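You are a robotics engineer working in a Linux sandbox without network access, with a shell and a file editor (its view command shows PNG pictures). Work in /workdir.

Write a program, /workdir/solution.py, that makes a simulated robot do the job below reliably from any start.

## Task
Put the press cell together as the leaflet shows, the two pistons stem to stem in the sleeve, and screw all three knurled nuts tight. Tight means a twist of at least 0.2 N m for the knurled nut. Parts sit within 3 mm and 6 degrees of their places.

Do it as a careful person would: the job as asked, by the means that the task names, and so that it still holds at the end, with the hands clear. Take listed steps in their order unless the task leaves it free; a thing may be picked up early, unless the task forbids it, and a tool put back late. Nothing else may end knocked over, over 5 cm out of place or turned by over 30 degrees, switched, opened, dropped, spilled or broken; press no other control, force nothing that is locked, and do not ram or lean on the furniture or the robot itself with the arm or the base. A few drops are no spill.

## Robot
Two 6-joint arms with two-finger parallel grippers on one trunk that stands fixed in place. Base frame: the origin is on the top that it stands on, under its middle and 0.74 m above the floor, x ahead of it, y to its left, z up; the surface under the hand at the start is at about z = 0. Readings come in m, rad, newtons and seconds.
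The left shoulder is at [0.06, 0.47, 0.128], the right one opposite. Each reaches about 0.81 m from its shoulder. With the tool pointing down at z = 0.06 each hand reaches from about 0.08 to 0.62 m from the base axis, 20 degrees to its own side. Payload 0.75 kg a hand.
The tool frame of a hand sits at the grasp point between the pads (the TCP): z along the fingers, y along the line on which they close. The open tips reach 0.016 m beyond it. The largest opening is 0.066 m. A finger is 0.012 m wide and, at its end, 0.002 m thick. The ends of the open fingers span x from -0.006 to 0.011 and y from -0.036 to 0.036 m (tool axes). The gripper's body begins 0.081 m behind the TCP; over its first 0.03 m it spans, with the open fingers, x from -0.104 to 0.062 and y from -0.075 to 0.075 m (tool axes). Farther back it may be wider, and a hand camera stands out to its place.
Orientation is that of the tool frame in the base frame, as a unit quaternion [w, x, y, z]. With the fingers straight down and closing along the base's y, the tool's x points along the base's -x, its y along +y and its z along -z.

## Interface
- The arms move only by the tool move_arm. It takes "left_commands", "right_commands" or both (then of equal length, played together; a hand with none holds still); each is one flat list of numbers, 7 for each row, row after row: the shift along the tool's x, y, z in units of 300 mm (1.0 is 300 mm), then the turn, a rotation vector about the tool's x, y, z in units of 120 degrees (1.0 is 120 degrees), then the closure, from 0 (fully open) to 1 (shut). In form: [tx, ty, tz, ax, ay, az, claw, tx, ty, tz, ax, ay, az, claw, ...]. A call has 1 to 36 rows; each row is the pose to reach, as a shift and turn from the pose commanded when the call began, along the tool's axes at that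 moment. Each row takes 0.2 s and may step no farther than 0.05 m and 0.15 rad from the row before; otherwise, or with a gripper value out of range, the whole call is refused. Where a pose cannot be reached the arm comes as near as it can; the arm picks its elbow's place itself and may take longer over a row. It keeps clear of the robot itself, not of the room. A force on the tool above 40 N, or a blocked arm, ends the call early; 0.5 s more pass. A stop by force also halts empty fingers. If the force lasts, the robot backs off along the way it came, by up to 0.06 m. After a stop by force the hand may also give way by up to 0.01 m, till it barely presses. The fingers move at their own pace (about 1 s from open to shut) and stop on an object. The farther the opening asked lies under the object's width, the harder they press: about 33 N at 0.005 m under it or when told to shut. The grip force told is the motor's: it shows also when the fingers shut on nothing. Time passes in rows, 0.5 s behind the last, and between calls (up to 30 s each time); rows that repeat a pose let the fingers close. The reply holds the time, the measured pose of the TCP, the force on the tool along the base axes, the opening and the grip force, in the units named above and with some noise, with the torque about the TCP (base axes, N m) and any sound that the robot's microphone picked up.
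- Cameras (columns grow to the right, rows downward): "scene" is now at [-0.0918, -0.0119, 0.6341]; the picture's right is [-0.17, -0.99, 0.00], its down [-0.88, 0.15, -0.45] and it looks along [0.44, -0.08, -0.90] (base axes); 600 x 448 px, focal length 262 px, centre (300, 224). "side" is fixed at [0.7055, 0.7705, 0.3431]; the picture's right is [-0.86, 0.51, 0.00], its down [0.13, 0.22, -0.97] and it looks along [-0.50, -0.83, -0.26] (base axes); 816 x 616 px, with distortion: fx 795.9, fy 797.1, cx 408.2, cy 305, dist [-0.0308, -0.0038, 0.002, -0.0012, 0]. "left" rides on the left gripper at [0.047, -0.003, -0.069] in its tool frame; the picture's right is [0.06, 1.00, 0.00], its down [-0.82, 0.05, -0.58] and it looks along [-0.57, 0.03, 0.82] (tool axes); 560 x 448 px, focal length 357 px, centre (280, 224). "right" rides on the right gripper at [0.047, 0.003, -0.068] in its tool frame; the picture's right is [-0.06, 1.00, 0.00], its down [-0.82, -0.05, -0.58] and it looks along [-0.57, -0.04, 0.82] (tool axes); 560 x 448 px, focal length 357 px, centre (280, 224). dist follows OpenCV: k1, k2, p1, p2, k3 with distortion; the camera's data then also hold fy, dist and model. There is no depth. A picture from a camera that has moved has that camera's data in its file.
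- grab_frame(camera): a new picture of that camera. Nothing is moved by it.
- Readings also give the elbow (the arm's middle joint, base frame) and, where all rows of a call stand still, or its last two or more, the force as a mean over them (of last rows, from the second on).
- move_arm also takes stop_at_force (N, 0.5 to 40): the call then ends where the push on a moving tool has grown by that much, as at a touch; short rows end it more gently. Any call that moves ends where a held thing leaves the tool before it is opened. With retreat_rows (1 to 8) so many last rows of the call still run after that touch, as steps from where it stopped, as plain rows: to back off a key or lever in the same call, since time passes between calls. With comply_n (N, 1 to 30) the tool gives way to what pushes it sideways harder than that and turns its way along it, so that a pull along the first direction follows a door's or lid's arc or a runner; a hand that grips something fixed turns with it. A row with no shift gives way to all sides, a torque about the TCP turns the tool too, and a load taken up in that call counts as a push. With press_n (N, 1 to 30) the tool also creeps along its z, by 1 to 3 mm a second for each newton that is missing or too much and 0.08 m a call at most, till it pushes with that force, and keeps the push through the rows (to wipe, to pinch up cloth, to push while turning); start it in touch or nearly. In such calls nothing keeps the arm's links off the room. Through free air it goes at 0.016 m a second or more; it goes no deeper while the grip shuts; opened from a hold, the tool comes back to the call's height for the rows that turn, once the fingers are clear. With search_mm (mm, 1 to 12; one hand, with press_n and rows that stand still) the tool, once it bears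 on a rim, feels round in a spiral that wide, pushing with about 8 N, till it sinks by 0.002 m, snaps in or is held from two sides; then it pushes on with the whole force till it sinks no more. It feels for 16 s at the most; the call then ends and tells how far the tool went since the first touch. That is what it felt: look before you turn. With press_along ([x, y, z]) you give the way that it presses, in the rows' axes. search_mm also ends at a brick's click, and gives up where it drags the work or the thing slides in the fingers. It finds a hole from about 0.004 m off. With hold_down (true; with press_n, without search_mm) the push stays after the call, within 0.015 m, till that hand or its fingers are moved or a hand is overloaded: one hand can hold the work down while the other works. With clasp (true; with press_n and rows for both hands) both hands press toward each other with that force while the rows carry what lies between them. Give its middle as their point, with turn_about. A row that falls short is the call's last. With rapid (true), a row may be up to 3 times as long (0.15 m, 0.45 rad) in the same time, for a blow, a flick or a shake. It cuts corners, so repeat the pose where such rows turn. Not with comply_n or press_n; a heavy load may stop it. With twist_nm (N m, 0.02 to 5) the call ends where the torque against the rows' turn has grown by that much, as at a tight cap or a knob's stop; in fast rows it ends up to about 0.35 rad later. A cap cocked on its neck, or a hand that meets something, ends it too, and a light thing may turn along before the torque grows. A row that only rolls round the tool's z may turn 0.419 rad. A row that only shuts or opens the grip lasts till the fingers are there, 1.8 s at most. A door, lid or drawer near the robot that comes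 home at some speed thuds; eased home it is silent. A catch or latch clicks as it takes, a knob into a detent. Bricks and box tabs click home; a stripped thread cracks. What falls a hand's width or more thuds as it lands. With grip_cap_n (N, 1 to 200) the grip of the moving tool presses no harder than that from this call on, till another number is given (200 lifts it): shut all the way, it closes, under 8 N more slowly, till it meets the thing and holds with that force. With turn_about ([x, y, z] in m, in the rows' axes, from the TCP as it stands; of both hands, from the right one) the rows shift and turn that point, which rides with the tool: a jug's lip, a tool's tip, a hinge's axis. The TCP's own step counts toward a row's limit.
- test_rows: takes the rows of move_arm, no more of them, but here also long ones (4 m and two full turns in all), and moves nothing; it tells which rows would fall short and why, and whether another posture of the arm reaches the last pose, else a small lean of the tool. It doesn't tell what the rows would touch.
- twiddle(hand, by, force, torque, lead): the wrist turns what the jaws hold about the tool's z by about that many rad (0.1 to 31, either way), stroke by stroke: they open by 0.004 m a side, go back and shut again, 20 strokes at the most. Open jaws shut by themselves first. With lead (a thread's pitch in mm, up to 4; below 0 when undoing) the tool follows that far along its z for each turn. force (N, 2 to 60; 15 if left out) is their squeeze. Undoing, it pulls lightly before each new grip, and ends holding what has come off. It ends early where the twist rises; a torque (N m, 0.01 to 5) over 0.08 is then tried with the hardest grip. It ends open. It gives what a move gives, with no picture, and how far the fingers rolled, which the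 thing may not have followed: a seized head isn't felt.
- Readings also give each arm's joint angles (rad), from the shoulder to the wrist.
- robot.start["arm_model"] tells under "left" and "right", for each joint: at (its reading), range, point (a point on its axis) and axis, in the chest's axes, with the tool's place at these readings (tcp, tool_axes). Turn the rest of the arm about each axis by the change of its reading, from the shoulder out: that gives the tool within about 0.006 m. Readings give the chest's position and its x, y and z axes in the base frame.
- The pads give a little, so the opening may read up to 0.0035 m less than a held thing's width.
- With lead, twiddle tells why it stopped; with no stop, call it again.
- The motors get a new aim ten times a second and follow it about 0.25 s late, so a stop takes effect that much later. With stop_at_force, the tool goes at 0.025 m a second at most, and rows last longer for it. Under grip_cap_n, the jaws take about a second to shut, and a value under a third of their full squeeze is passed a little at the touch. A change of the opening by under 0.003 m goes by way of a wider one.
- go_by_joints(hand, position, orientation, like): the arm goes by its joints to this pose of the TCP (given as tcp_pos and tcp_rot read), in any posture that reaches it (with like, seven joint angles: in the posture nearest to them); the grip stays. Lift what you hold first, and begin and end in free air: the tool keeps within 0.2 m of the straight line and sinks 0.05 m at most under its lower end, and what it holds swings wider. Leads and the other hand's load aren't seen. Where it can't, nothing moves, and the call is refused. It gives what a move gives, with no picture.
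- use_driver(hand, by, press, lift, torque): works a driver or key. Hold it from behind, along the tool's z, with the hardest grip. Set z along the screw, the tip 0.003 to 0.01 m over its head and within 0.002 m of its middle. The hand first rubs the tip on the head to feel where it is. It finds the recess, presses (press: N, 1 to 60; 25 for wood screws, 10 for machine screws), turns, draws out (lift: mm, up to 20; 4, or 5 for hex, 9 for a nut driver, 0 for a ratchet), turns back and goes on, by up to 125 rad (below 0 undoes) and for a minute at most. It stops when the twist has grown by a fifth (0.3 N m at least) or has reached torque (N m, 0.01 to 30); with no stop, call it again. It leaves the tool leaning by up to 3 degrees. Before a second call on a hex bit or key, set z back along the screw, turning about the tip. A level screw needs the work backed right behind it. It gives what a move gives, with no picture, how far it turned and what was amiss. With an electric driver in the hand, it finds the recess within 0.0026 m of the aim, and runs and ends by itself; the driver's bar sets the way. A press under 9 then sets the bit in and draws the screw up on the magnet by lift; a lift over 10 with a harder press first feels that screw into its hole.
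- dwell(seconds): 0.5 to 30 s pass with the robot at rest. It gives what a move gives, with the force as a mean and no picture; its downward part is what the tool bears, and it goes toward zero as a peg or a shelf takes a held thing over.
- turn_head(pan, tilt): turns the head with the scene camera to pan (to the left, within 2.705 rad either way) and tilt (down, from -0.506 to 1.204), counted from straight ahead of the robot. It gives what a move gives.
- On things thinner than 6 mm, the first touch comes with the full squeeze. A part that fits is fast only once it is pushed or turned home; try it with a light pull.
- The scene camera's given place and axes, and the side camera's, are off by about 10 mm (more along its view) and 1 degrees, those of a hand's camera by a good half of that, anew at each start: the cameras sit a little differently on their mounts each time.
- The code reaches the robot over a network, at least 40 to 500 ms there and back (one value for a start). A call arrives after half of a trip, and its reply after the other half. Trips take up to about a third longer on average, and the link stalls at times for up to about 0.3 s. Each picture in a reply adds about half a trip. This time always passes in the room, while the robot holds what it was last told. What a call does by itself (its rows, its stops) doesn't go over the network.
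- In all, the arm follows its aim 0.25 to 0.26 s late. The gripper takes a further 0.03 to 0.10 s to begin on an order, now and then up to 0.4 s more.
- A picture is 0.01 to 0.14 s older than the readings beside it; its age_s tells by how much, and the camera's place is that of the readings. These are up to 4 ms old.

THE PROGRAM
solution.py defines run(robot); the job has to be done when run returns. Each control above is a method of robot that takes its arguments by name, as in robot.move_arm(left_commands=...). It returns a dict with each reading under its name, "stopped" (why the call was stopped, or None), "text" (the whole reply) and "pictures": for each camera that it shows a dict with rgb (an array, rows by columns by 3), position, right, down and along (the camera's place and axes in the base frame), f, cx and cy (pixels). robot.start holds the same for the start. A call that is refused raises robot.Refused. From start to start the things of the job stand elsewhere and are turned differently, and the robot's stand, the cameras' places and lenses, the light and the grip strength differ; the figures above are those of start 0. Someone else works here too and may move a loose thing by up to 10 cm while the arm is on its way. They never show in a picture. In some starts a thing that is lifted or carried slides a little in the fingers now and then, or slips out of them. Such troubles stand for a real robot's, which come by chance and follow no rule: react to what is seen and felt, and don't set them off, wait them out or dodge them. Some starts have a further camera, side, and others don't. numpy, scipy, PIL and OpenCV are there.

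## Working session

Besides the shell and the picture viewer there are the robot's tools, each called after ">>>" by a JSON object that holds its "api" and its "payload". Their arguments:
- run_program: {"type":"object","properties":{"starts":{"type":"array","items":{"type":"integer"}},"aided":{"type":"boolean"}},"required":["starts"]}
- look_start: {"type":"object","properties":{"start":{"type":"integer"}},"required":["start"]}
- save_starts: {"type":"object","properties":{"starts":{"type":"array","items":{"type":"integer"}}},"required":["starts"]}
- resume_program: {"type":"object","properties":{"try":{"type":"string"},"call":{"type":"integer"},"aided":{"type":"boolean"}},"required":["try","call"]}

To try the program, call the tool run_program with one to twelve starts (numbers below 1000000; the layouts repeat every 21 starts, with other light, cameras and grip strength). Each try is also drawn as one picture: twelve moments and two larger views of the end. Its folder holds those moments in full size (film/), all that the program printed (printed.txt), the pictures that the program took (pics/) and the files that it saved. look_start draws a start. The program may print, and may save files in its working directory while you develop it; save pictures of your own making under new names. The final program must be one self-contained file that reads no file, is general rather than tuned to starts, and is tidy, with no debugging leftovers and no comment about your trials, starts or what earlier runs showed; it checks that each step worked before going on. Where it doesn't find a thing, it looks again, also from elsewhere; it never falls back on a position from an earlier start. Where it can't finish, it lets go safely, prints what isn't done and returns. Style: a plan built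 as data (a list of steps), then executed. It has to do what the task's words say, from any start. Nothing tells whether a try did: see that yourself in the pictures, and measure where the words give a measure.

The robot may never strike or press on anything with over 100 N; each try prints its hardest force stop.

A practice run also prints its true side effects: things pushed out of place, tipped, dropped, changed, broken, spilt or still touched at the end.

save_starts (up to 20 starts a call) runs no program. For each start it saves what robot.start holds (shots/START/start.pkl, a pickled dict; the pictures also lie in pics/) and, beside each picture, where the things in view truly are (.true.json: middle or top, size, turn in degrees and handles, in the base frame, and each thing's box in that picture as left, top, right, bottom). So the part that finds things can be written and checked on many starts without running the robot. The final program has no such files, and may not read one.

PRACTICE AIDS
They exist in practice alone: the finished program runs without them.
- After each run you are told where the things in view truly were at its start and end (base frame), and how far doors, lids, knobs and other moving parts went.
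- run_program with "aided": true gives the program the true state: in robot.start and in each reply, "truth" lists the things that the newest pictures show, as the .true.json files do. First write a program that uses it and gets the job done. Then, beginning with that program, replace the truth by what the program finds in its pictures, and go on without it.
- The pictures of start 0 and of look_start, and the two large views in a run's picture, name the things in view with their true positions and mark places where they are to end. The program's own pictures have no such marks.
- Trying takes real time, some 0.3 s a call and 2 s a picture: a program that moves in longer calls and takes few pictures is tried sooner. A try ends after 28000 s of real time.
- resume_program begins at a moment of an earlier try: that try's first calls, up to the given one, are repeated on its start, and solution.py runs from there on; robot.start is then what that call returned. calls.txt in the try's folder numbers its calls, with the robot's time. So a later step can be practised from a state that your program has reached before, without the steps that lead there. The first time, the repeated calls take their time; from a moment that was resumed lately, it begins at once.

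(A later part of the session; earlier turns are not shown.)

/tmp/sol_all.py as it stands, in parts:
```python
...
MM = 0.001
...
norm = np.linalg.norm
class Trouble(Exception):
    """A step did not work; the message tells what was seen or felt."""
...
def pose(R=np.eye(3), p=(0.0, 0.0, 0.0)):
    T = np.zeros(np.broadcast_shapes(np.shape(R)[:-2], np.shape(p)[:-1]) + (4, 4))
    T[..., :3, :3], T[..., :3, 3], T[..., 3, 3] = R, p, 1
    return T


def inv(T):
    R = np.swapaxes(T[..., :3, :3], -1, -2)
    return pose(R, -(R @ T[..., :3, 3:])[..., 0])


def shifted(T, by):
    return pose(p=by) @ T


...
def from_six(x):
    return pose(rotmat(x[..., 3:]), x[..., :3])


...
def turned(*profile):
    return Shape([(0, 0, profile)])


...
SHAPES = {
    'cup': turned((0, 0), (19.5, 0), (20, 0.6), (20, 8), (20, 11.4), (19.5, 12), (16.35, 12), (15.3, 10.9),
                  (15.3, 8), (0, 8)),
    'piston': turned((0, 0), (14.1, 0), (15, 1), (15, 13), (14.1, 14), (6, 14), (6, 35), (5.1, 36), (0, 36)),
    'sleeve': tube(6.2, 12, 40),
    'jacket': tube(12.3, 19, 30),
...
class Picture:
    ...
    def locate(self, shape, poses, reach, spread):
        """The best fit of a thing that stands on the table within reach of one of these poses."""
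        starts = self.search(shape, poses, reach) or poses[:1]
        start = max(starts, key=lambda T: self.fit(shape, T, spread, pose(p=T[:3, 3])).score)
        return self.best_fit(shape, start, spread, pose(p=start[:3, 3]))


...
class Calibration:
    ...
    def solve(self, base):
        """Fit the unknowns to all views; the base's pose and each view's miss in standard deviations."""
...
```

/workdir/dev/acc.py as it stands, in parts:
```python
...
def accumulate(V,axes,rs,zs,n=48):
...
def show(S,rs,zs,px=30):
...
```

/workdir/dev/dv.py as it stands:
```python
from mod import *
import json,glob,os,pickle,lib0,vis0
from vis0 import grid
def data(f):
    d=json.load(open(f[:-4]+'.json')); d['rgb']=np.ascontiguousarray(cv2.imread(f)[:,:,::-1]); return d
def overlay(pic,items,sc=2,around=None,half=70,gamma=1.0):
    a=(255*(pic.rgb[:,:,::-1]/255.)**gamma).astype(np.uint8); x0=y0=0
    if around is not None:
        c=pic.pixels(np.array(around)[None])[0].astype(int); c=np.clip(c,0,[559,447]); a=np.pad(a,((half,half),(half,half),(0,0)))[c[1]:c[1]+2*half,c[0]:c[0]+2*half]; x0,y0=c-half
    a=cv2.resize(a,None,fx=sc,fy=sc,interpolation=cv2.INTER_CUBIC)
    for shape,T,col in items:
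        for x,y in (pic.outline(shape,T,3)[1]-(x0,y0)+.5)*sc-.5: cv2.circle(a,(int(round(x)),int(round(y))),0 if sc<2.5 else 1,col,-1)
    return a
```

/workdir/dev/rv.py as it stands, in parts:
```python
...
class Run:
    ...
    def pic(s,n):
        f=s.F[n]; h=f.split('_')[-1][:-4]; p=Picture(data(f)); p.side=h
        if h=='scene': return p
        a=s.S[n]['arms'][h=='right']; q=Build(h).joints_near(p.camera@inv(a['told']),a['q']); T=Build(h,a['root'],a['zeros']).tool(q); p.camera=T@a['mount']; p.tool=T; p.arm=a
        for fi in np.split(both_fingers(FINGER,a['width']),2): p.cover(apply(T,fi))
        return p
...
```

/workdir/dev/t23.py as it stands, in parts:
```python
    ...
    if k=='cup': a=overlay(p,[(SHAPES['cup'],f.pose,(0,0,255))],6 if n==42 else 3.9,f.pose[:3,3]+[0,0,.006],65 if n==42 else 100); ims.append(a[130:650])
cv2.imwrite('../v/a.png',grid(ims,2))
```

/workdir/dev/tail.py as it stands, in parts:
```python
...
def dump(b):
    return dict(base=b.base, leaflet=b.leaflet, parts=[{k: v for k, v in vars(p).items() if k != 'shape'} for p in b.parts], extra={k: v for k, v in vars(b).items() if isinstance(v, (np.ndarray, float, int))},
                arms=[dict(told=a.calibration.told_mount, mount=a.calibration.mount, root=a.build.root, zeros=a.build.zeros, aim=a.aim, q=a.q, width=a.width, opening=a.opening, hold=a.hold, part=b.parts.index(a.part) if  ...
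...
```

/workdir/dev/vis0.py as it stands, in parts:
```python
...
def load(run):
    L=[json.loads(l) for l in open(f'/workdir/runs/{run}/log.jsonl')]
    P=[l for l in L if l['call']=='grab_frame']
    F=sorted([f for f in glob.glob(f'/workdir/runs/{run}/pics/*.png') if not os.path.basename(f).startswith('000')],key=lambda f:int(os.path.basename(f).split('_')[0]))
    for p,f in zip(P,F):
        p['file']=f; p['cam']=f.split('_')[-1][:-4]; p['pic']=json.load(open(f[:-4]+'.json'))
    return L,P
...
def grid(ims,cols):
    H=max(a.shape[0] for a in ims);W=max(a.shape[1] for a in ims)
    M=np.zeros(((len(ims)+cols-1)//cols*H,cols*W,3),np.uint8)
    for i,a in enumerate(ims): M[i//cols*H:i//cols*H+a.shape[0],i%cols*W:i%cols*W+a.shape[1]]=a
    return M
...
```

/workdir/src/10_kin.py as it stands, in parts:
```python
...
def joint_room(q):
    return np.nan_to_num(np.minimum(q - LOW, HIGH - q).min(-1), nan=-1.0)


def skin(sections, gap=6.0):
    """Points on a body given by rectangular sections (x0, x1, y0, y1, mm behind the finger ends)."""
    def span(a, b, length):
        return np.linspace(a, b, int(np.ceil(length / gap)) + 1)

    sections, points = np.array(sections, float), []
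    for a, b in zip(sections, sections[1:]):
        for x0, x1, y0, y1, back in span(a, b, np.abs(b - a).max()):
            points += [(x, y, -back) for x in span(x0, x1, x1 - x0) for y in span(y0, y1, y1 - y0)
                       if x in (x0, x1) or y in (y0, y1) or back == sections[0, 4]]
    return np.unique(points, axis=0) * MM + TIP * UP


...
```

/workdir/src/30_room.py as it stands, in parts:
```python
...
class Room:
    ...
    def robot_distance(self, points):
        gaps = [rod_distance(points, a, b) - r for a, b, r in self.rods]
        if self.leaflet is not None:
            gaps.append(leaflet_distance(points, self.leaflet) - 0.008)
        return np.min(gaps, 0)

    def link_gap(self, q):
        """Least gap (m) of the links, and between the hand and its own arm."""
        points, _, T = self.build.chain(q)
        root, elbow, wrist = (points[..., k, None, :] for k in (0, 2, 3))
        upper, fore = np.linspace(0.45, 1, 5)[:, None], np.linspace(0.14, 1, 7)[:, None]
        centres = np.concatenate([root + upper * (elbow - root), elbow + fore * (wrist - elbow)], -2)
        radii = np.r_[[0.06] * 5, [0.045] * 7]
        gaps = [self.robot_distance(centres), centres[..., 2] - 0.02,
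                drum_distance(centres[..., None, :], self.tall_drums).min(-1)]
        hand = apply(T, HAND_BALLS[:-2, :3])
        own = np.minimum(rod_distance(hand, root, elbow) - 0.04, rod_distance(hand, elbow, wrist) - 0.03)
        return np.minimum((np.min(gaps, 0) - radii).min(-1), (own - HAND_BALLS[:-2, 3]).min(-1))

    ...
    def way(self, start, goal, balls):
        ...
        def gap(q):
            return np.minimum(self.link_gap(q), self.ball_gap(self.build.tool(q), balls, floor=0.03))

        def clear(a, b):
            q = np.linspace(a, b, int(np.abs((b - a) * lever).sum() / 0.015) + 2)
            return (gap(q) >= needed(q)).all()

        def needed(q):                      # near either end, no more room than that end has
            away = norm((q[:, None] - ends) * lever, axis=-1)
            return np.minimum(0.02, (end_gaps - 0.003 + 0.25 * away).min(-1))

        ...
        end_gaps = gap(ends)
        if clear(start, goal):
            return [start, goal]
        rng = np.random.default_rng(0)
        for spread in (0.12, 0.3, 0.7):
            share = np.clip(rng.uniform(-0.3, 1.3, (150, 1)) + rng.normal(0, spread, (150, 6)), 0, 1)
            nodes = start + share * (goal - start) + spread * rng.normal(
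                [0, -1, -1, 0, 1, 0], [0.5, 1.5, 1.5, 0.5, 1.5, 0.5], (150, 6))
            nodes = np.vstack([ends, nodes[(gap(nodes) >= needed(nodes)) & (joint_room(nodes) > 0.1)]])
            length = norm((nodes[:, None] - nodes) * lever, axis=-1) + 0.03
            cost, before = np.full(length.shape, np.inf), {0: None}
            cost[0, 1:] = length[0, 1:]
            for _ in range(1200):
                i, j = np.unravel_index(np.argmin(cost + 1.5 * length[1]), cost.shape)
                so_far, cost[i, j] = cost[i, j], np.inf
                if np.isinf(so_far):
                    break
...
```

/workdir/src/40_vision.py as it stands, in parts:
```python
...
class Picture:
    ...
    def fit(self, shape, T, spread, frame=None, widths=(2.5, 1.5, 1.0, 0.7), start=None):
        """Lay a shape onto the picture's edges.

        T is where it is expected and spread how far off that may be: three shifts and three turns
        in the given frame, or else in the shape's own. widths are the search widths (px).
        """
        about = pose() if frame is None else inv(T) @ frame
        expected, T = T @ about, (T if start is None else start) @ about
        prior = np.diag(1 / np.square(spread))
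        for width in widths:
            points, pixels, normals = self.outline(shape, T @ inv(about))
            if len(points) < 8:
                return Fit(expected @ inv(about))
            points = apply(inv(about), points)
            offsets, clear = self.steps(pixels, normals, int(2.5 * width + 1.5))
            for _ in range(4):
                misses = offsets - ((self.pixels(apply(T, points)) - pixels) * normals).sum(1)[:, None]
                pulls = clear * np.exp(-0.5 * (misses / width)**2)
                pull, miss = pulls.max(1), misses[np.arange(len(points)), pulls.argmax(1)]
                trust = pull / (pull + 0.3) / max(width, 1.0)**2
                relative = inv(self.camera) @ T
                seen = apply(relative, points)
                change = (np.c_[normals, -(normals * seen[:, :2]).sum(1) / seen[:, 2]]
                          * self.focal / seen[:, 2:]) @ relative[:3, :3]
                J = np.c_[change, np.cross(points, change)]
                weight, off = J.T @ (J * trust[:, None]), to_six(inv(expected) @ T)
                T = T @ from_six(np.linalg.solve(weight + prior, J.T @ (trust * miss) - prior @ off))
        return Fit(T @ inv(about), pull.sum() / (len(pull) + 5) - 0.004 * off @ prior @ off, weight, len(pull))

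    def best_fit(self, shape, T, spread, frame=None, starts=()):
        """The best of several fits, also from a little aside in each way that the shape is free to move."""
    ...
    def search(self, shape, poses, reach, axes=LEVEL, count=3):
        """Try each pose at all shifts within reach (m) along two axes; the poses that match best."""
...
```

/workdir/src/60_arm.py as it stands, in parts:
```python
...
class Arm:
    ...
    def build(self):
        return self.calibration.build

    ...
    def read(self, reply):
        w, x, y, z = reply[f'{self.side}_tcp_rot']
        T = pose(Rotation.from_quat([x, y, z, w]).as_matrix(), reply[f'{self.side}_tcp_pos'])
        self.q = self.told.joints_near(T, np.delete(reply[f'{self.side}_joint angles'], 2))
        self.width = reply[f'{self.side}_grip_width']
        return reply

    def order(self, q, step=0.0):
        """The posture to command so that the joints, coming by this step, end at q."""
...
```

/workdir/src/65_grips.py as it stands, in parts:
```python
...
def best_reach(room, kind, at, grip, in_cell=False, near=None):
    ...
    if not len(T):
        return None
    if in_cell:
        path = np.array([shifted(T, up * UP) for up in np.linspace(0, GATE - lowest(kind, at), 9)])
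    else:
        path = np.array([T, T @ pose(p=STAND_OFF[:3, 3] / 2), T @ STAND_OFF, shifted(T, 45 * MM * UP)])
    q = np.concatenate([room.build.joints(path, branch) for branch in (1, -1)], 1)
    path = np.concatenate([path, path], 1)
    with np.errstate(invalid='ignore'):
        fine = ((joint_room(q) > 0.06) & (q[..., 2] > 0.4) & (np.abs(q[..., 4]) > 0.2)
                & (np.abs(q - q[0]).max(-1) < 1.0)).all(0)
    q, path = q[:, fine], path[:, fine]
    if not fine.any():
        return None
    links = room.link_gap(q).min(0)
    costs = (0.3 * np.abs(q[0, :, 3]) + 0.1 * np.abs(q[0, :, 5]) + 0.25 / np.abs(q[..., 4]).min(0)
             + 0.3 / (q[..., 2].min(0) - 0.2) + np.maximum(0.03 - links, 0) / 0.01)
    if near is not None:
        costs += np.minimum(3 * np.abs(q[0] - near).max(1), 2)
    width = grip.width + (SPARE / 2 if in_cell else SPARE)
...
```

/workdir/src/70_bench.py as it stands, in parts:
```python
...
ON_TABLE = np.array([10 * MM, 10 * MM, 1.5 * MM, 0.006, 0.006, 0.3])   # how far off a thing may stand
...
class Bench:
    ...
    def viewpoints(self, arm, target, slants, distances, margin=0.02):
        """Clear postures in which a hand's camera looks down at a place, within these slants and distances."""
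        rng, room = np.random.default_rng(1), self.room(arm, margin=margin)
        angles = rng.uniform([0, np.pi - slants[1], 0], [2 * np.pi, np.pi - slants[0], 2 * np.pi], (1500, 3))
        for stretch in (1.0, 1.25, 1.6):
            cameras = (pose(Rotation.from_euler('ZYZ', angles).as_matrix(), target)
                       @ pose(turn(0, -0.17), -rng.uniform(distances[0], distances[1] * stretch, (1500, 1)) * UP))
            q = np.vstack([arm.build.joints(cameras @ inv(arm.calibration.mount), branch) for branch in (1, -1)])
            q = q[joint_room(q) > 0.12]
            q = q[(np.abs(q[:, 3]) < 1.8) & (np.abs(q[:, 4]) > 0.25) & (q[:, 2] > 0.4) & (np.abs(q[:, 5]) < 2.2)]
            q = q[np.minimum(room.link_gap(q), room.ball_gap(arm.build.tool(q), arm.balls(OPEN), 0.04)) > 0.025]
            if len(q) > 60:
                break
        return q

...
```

View /workdir/runs/012_start1/film.png

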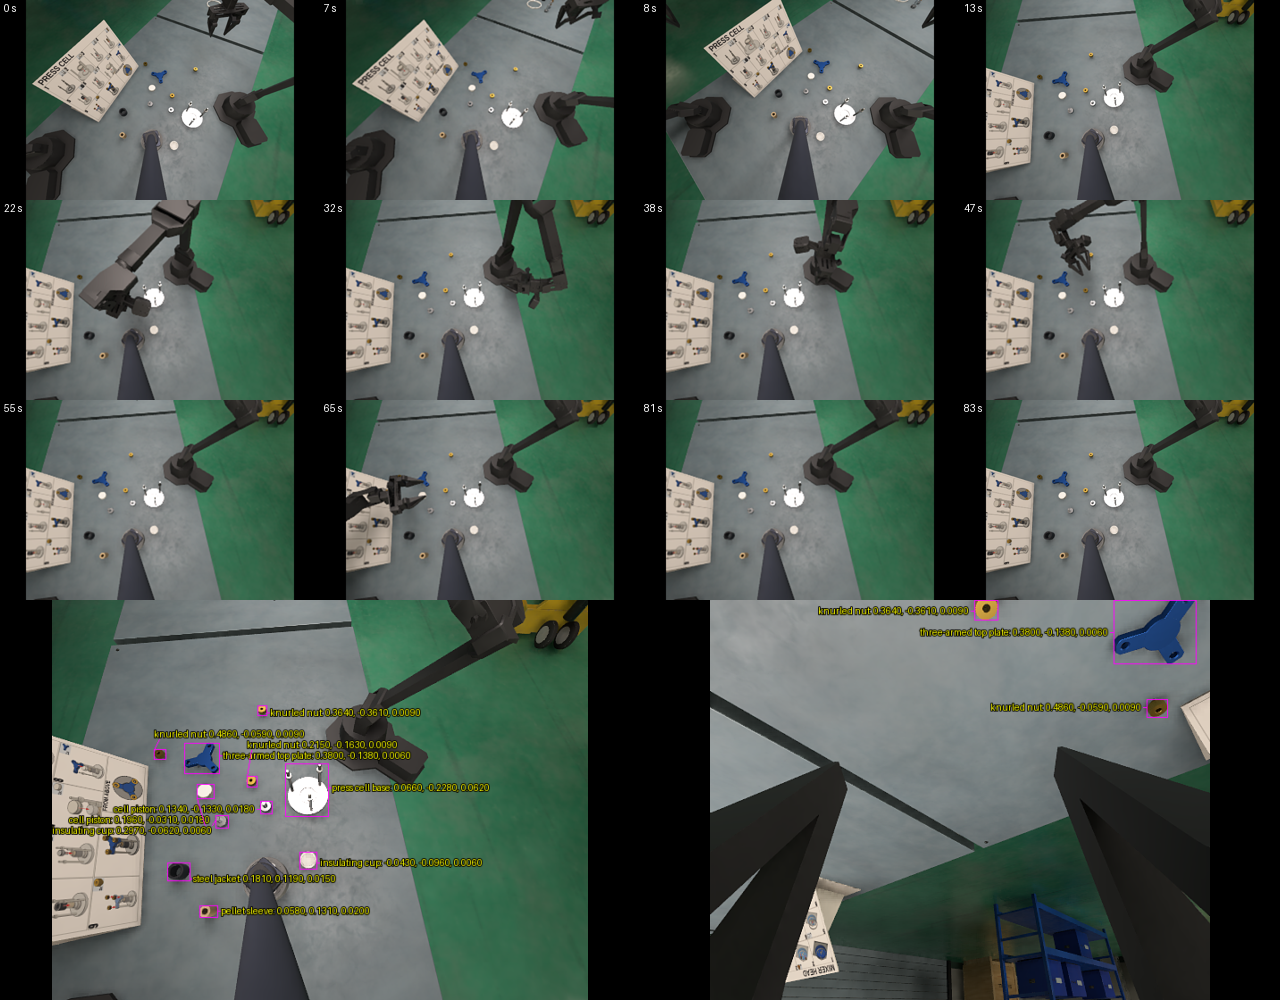

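```bash
cd /workdir && python3 - <<'EOF'
s=open('src/30_room.py').read()
s=s.replace('''        gaps = [self.robot_distance(centres), centres[..., 2] - 0.02,
                drum''','''        behind_mast = np.maximum(centres[..., 0] + 0.15, -self.build.sign * centres[..., 1])
        gaps = [self.robot_distance(centres), centres[..., 2] - 0.02, behind_mast,
                drum''')
s=s.replace('''            return (gap(q) >= needed(q)).all()
''','''            twists = abs(b[3] - a[3]) > 1.5 * abs(b[4] - a[4]) + 0.3 and np.abs(q[:, 4]).min() < 0.18
            return not twists and (gap(q) >= needed(q)).all()   # a straight wrist loses track of its roll
''')
s=s.replace("""            nodes = np.vstack([ends, nodes[(gap(nodes) >= needed(nodes)) & (joint_room(nodes) > 0.1)]])""",
"""            nodes = np.vstack([ends, nodes[(gap(nodes) >= needed(nodes)) & comfortable(nodes)]])""")
open('src/30_room.py','w').write(s)
s=open('src/10_kin.py').read()
s=s.replace('''def skin(''','''def comfortable(q, room=0.1):
    """Whether postures are clear of the joints' ends, of a straight elbow and of a straight wrist."""
    return (joint_room(q) > room) & (q[..., 2] > 0.4) & (np.abs(q[..., 4]) > 0.14 + room)


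def skin(''')
open('src/10_kin.py','w').write(s)
s=open('src/65_grips.py').read()
s=s.replace('''    with np.errstate(invalid='ignore'):
        fine = ((joint_room(q) > 0.06) & (q[..., 2] > 0.4) & (np.abs(q[..., 4]) > 0.2)
                & (np.abs(q - q[0]).max(-1) < 1.0)).all(0)
''','''    fine = (comfortable(q, 0.06) & (np.abs(q - q[0]).max(-1) < 1.0)).all(0)
''')
open('src/65_grips.py','w').write(s)
s=open('src/70_bench.py').read()
s=s.replace('''            q = q[joint_room(q) > 0.12]
            q = q[(np.abs(q[:, 3]) < 1.8) & (np.abs(q[:, 4]) > 0.25) & (q[:, 2] > 0.4) & (np.abs(q[:, 5]) < 2.2)]
''','''            q = q[comfortable(q) & (np.abs(q[:, 3]) < 1.8) & (np.abs(q[:, 5]) < 2.2)]
''')
open('src/70_bench.py','w').write(s)
s=open('src/60_arm.py').read()
s=s.replace('''                break
        return reply
''','''                break
            if np.abs(self.q - self.aim).max() > 0.25:
                self.aim = None
                raise Trouble(f'the {self.side} arm did not get to the posture asked for')
        return reply
''',1)
open('src/60_arm.py','w').write(s)
EOF
cat >> dev/rv.py <<'EOF'
EOF
cat > dev/t25.py <<'EOF'
from rv import *
import re
V=[]
for st in (6,8,11,12,19):
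    r=Run(f'012_start{st}')
    for l in open(r.dir+'/dev.txt'):
        m=re.match(r'\[(\d+) .*?\] (view|standoff) ?(\w*) ?(\[.*\])?',l)
        if not m: continue
        n=int(m[1]); p=r.pic(n)
        if m[2]=='view':
            xyz=np.array(m[4][1:-1].split(),float)*MM; d=min(r.S[n]['parts'],key=lambda d:norm(d['pose'][:2,3]-xyz[:2])); k,T=d['kind'],d['pose']
        f=p.locate(SHAPES[k],[T],.015,ON_TABLE); ray=T[:3,3]-p.camera[:3,3]; el=np.degrees(np.arcsin(-ray[2]/norm(ray)))
        if m[2]=='view': F=f
        print(st,n,p.side[0],k,'el %.0f'%el,'%.2f'%f.score,np.round((f.pose[:3,3]-T[:3,3])*1e3,1),'up' if T[2,2]>0 else 'down','grain %.2f'%p.grain, '' if m[2]=='view' else 'range diff %.1f'%((f.pose[:3,3]-F.pose[:3,3])@ray/norm(ray)*1e3))
        V.append((st,n,k,T,f.pose,F.pose,m[2]))
pickle.dump(V,open('/tmp/v12.pkl','wb'))
EOF
cd dev && timeout 500 python3 t25.py
```

```text
6 45 l cup el 60 0.67 [-1.1  0.7 -0.2] up grain 0.56 
6 47 l cup el 24 0.61 [-0.2 -0.9  0. ] up grain 0.67 range diff 1.5
6 50 r nut el 64 0.81 [ 1.   0.3 -0.1] up grain 0.50 
6 52 r nut el 64 0.77 [ 1.6 -0.  -0.3] up grain 0.51 
6 54 r plate el 50 0.82 [ 1.5  0.1 -0. ] up grain 0.53 
6 56 r cup el 63 0.60 [ 0.3 -0.1  0.7] down grain 0.54 
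6 58 r cup el 16 0.55 [ 1.3 -1.8 -0.8] down grain 0.59 range diff 2.4
6 60 r nut el 46 0.82 [0.5 0.4 0.2] up grain 0.59 
6 62 r piston el 60 0.68 [ 0.4 -0.4 -0.1] up grain 0.56 
6 64 r sleeve el 56 0.74 [0.1 0.5 1.5] up grain 0.61 
6 66 r piston el 65 0.69 [ 0.4 -0.4 -0.1] up grain 0.61 
6 68 r jacket el 66 0.75 [ 0.6 -0.2  0.4] up grain 0.60 
8 47 l sleeve el 62 0.68 [ 1.7 -0.6  0.5] up grain 0.35 
8 49 l piston el 68 0.62 [ 1.2 -1.5 -0.2] up grain 0.35 
8 52 r plate el 57 0.86 [ 5.8  1.  -0.4] up grain 0.35 
8 54 r nut el 62 0.84 [ 4.5  0.7 -0.4] up grain 0.35 
8 56 r piston el 56 0.85 [ 3.2 -0.   0.3] up grain 0.35 
8 58 r cup el 64 0.72 [ 4.1 -0.3  0. ] down grain 0.35 
8 60 r cup el 17 0.78 [ 1.1 -2.1  0.5] down grain 0.37 range diff -3.5
8 62 r cup el 47 0.77 [ 2.5  1.5 -0.8] up grain 0.35 
8 64 r cup el 21 0.68 [ 4.2 -0.1 -0.9] up grain 0.35 range diff 2.0
8 66 r nut el 54 0.91 [ 4.2 -1.5 -0.3] up grain 0.35 
8 68 r jacket el 66 0.83 [ 2.7 -1.4  1.7] up grain 0.35 
8 70 r nut el 60 0.89 [ 4.8 -1.7 -0.4] up grain 0.35 
11 44 l plate el 54 0.85 [ 1.4 -0.8  0.4] up grain 0.63 
11 46 l piston el 65 0.83 [ 0.7 -0.9  0.2] up grain 0.60 
11 48 l nut el 64 0.90 [ 1.  -0.5 -0.2] up grain 0.54 
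11 50 l nut el 66 0.88 [ 0.4 -0.4 -0.3] up grain 0.54 
11 52 l cup el 58 0.74 [-0.1 -0.8  0. ] down grain 0.55 
11 54 l cup el 16 0.73 [ 0.1 -1.  -0.2] down grain 0.76 range diff 0.2
11 56 l nut el 48 0.87 [ 0.9 -0.1 -0.1] up grain 0.56 
11 59 r piston el 67 0.80 [ 0.6 -0.5 -0.6] up grain 0.35 
11 61 r cup el 58 0.73 [ 1.1 -0.5 -0.1] up grain 0.35 
11 63 r cup el 23 0.65 [ 0.6  0.9 -0.9] up grain 0.35 range diff 1.1
11 65 r sleeve el 50 0.81 [1.4 0.6 0.3] up grain 0.35 
11 67 r jacket el 57 0.79 [ 1.2  0.7 -0.3] up grain 0.35 
12 46 l cup el 61 0.63 [ 0.7 -2.   0.1] up grain 0.65 
12 48 l cup el 19 0.30 [ 15.5 -12.3   0.6] up grain 0.71 range diff 5.5
12 50 l jacket el 50 0.81 [ 0.6 -1.7  0.2] up grain 0.59 
12 53 r plate el 64 0.86 [ 4.7  0.3 -0.9] up grain 0.35 
12 55 r nut el 65 0.86 [ 3.   1.1 -0.4] up grain 0.35 
12 57 r cup el 59 0.74 [ 2.7 -0.1  0.2] down grain 0.35 
12 59 r cup el 18 0.71 [ 5.  -2.3  0. ] down grain 0.46 range diff -2.9
12 61 r nut el 48 0.86 [ 2.8  0.7 -0.9] up grain 0.35 
12 63 r sleeve el 59 0.76 [ 2.  -0.1  0.7] up grain 0.35 
12 65 r piston el 57 0.85 [ 2.  -1.2 -0.1] up grain 0.35 
12 67 r nut el 55 0.87 [ 2.4 -1.3 -0.6] up grain 0.35 
12 69 r piston el 48 0.85 [ 3.2 -1.1 -0.3] up grain 0.41 
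19 46 l sleeve el 65 0.72 [-1.1  0.3  0.2] up grain 0.71 
19 48 l jacket el 67 0.73 [0.6 0.9 0.6] up grain 0.76 
19 50 l piston el 61 0.67 [ 0.2  0.4 -0. ] up grain 0.76 
19 53 r piston el 66 0.77 [ 0.4 -0.3  0.2] up grain 0.47 
19 55 r nut el 64 0.88 [ 1.  -0.6 -0.4] up grain 0.47 
19 57 r plate el 49 0.86 [ 0.2 -0.6  0.1] up grain 0.51 
19 59 r cup el 60 0.70 [-0.1  0.4  0.4] down grain 0.51 
19 61 r cup el 14 0.52 [ 2.1  3.8 -0.8] down grain 0.64 range diff 4.2
19 63 r nut el 48 0.82 [ 0.7  0.3 -0.4] up grain 0.52 
19 65 r nut el 62 0.85 [ 0.7  0.1 -0.2] up grain 0.51 
19 67 r cup el 56 0.65 [-0.3  0.4  0.4] up grain 0.53 
19 69 r cup el 18 0.59 [0.4 3.9 0. ] up grain 0.68 range diff 3.5
```

```bash
cd /workdir/dev && cat > t26.py <<'EOF'
from rv import *
V=pickle.load(open('/tmp/v12.pkl','rb')); R={st:Run(f'012_start{st}') for st in (6,8,11,12,19)}; ims=[]
for st,n,k,T,P,F,how in V:
    if how=='standoff':
        p=R[st].pic(n); a=overlay(p,[(SHAPES[k],P,(0,0,255))][:0],3,F[:3,3]*[1,1,0]+[0,0,.006],66)[70:326]; a=a.copy(); cv2.putText(a,f'{st} {n}',(3,14),0,.5,(0,255,255)); ims.append(a)
cv2.imwrite('../v/a.png',grid(ims,4))
EOF
timeout 100 python3 t26.py
```

```text
(no output)
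```

View /workdir/v/a.png

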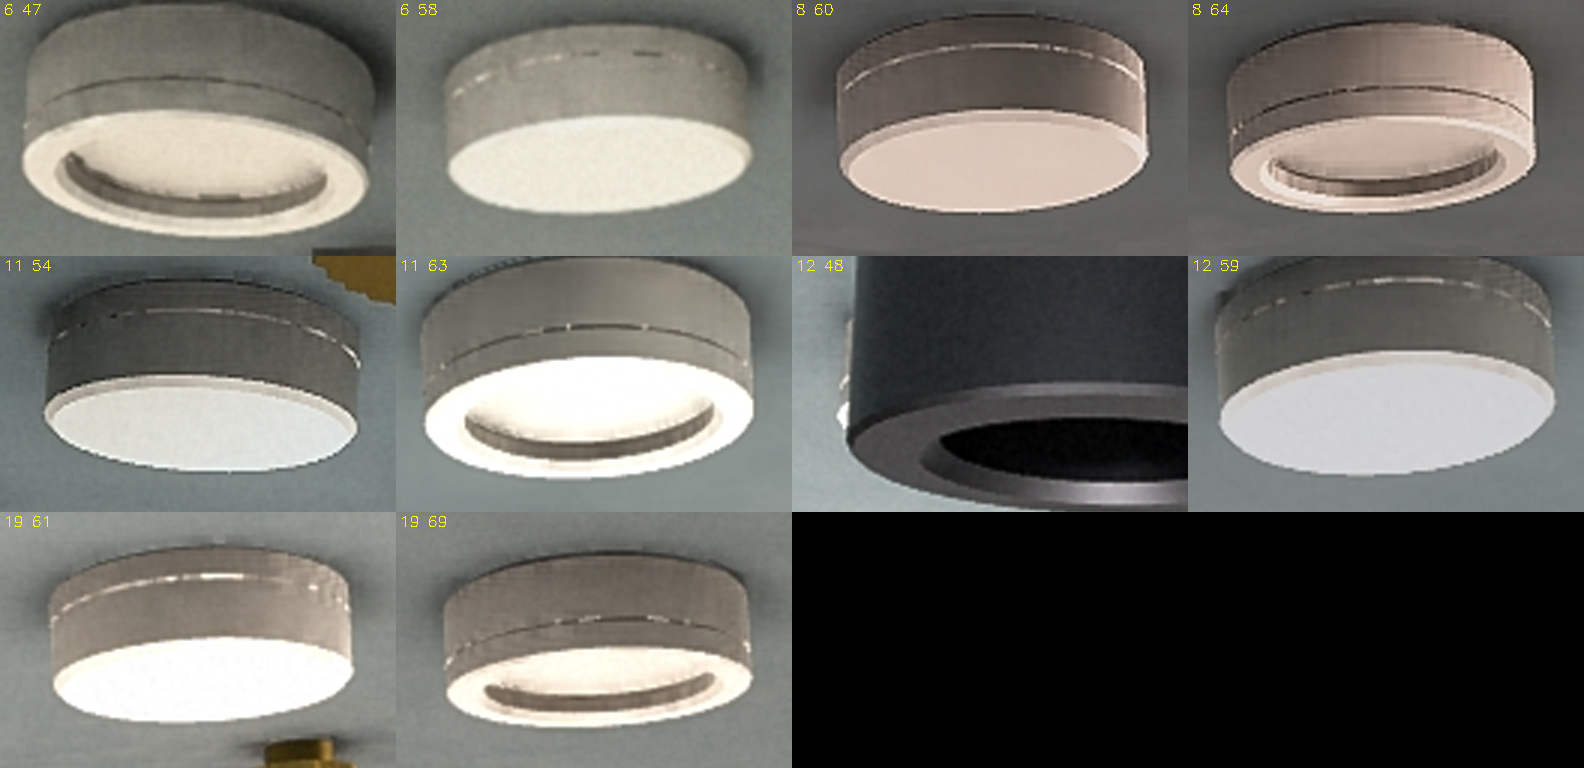

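```bash
cd /workdir && python3 - <<'EOF'
s=open('src/40_vision.py').read()
s=s.replace('''                T = T @ from_six(np.linalg.solve(weight + prior, J.T @ (trust * miss) - prior @ off))
''','''                held = prior * max(1.0, trust.sum() / 30)       # neighbouring points err together
                T = T @ from_six(np.linalg.solve(weight + held, J.T @ (trust * miss) - held @ off))
''')
open('src/40_vision.py','w').write(s)
EOF
cat > dev/t27.py <<'EOF'
from rv import *
import acc
V=pickle.load(open('/tmp/v12.pkl','rb')); R={st:Run(f'012_start{st}') for st in (6,8,11,12,19)}
def cup(a,b,c,d,e,f,g,h): return turned((0,0),(20-a,0),(20,b),(20,12-d),(20-c,12),(e,12),(g,12-f),(g,h),(0,h))
C=cup(.5,.6,.5,.6,16.35,1.1,15.3,8)
out=[]
for up in (1,0):
    P=[]
    for st,n,k,T,_,F,how in V:
        if k=='cup' and (st,n)!=(12,48) and (T[2,2]>0)==up:
            p=R[st].pic(n); F=shifted(T,(F[:3,3]-T[:3,3])*[1,1,0]); st_=p.search(C,[F],.004,p.camera[:3,:2].T)
            f=p.best_fit(C,F,np.array([.001,.001,.0007,.004,.004,.01]),pose(p=F[:3,3]),st_); ray=T[:3,3]-p.camera[:3,3]
            print(st,n,how,'%.2f'%f.score,(f.pose[:3,3]-F[:3,3])*1e3,'range %.1f'%((f.pose[:3,3]-F[:3,3])@ray/norm(ray)*1e3))
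            p.camera=inv(f.pose)@p.camera; P.append(p)
    rs,zs=np.arange(13,22,.1),np.arange(-1.5,13.5,.1); out.append(acc.show(acc.accumulate(P,[(0,0)],rs,zs),rs,zs,40))
cv2.imwrite('../v/a.png',np.hstack(out))
EOF
cd dev; timeout 500 python3 t27.py
```

```text
6 45 view 0.70 [-0.0455  0.1738 -0.0335] range -0.1
6 47 standoff 0.70 [ 0.3358 -0.9435  0.2662] range 0.8
8 62 view 0.79 [-0.2858 -0.6101 -0.1753] range -0.3
8 64 standoff 0.76 [-0.2124 -1.0083 -0.2103] range 0.1
11 61 view 0.77 [ 0.002  -0.0651 -0.0124] range -0.0
11 63 standoff 0.63 [ 0.2868  1.1857 -0.562 ] range 0.2
12 46 view 0.66 [0.0265 0.0993 0.1235] range -0.2
19 67 view 0.73 [ 0.0152 -0.0324  0.3375] range -0.3
19 69 standoff 0.67 [0.0961 0.7645 0.7203] range 0.5
[(20.1, 11.3, 0.34), (19.7, 11.9, 0.28), (15.3, 10.8, 0.28), (16.3, 11.9, 0.19), (20.0, 0.7, 0.18), (15.9, 8.1, 0.15), (15.2, 9.1, 0.14), (18.0, 7.4, 0.13), (17.3, 7.6, 0.12), (17.5, 10.1, 0.11)]
6 56 view 0.70 [-0.1626  0.1514  0.6548] range -0.6
6 58 standoff 0.65 [ 0.1577 -0.1996 -0.2716] range 0.3
8 58 view 0.75 [ 0.055  -0.0033 -0.1296] range 0.1
8 60 standoff 0.78 [-0.4681 -0.2683 -0.7136] range -0.3
11 52 view 0.76 [ 0.072  -0.1362 -0.2679] range 0.3
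11 54 standoff 0.72 [ 0.2396  0.1135 -0.1397] range -0.1
12 57 view 0.77 [ 0.0733 -0.1385 -0.1463] range 0.2
12 59 standoff 0.69 [ 0.9298 -0.5518 -0.6921] range -0.8
19 59 view 0.75 [0.0029 0.1372 0.2126] range -0.2
19 61 standoff 0.65 [-0.1775 -0.0233  0.1966] range -0.2
[(20.0, 0.7, 0.3), (19.0, -0.3, 0.22), (19.5, -0.1, 0.18), (20.1, 0.1, 0.18), (19.8, 0.0, 0.18), (20.0, 11.5, 0.13), (20.1, 11.1, 0.12), (20.9, 0.3, 0.11)]
```

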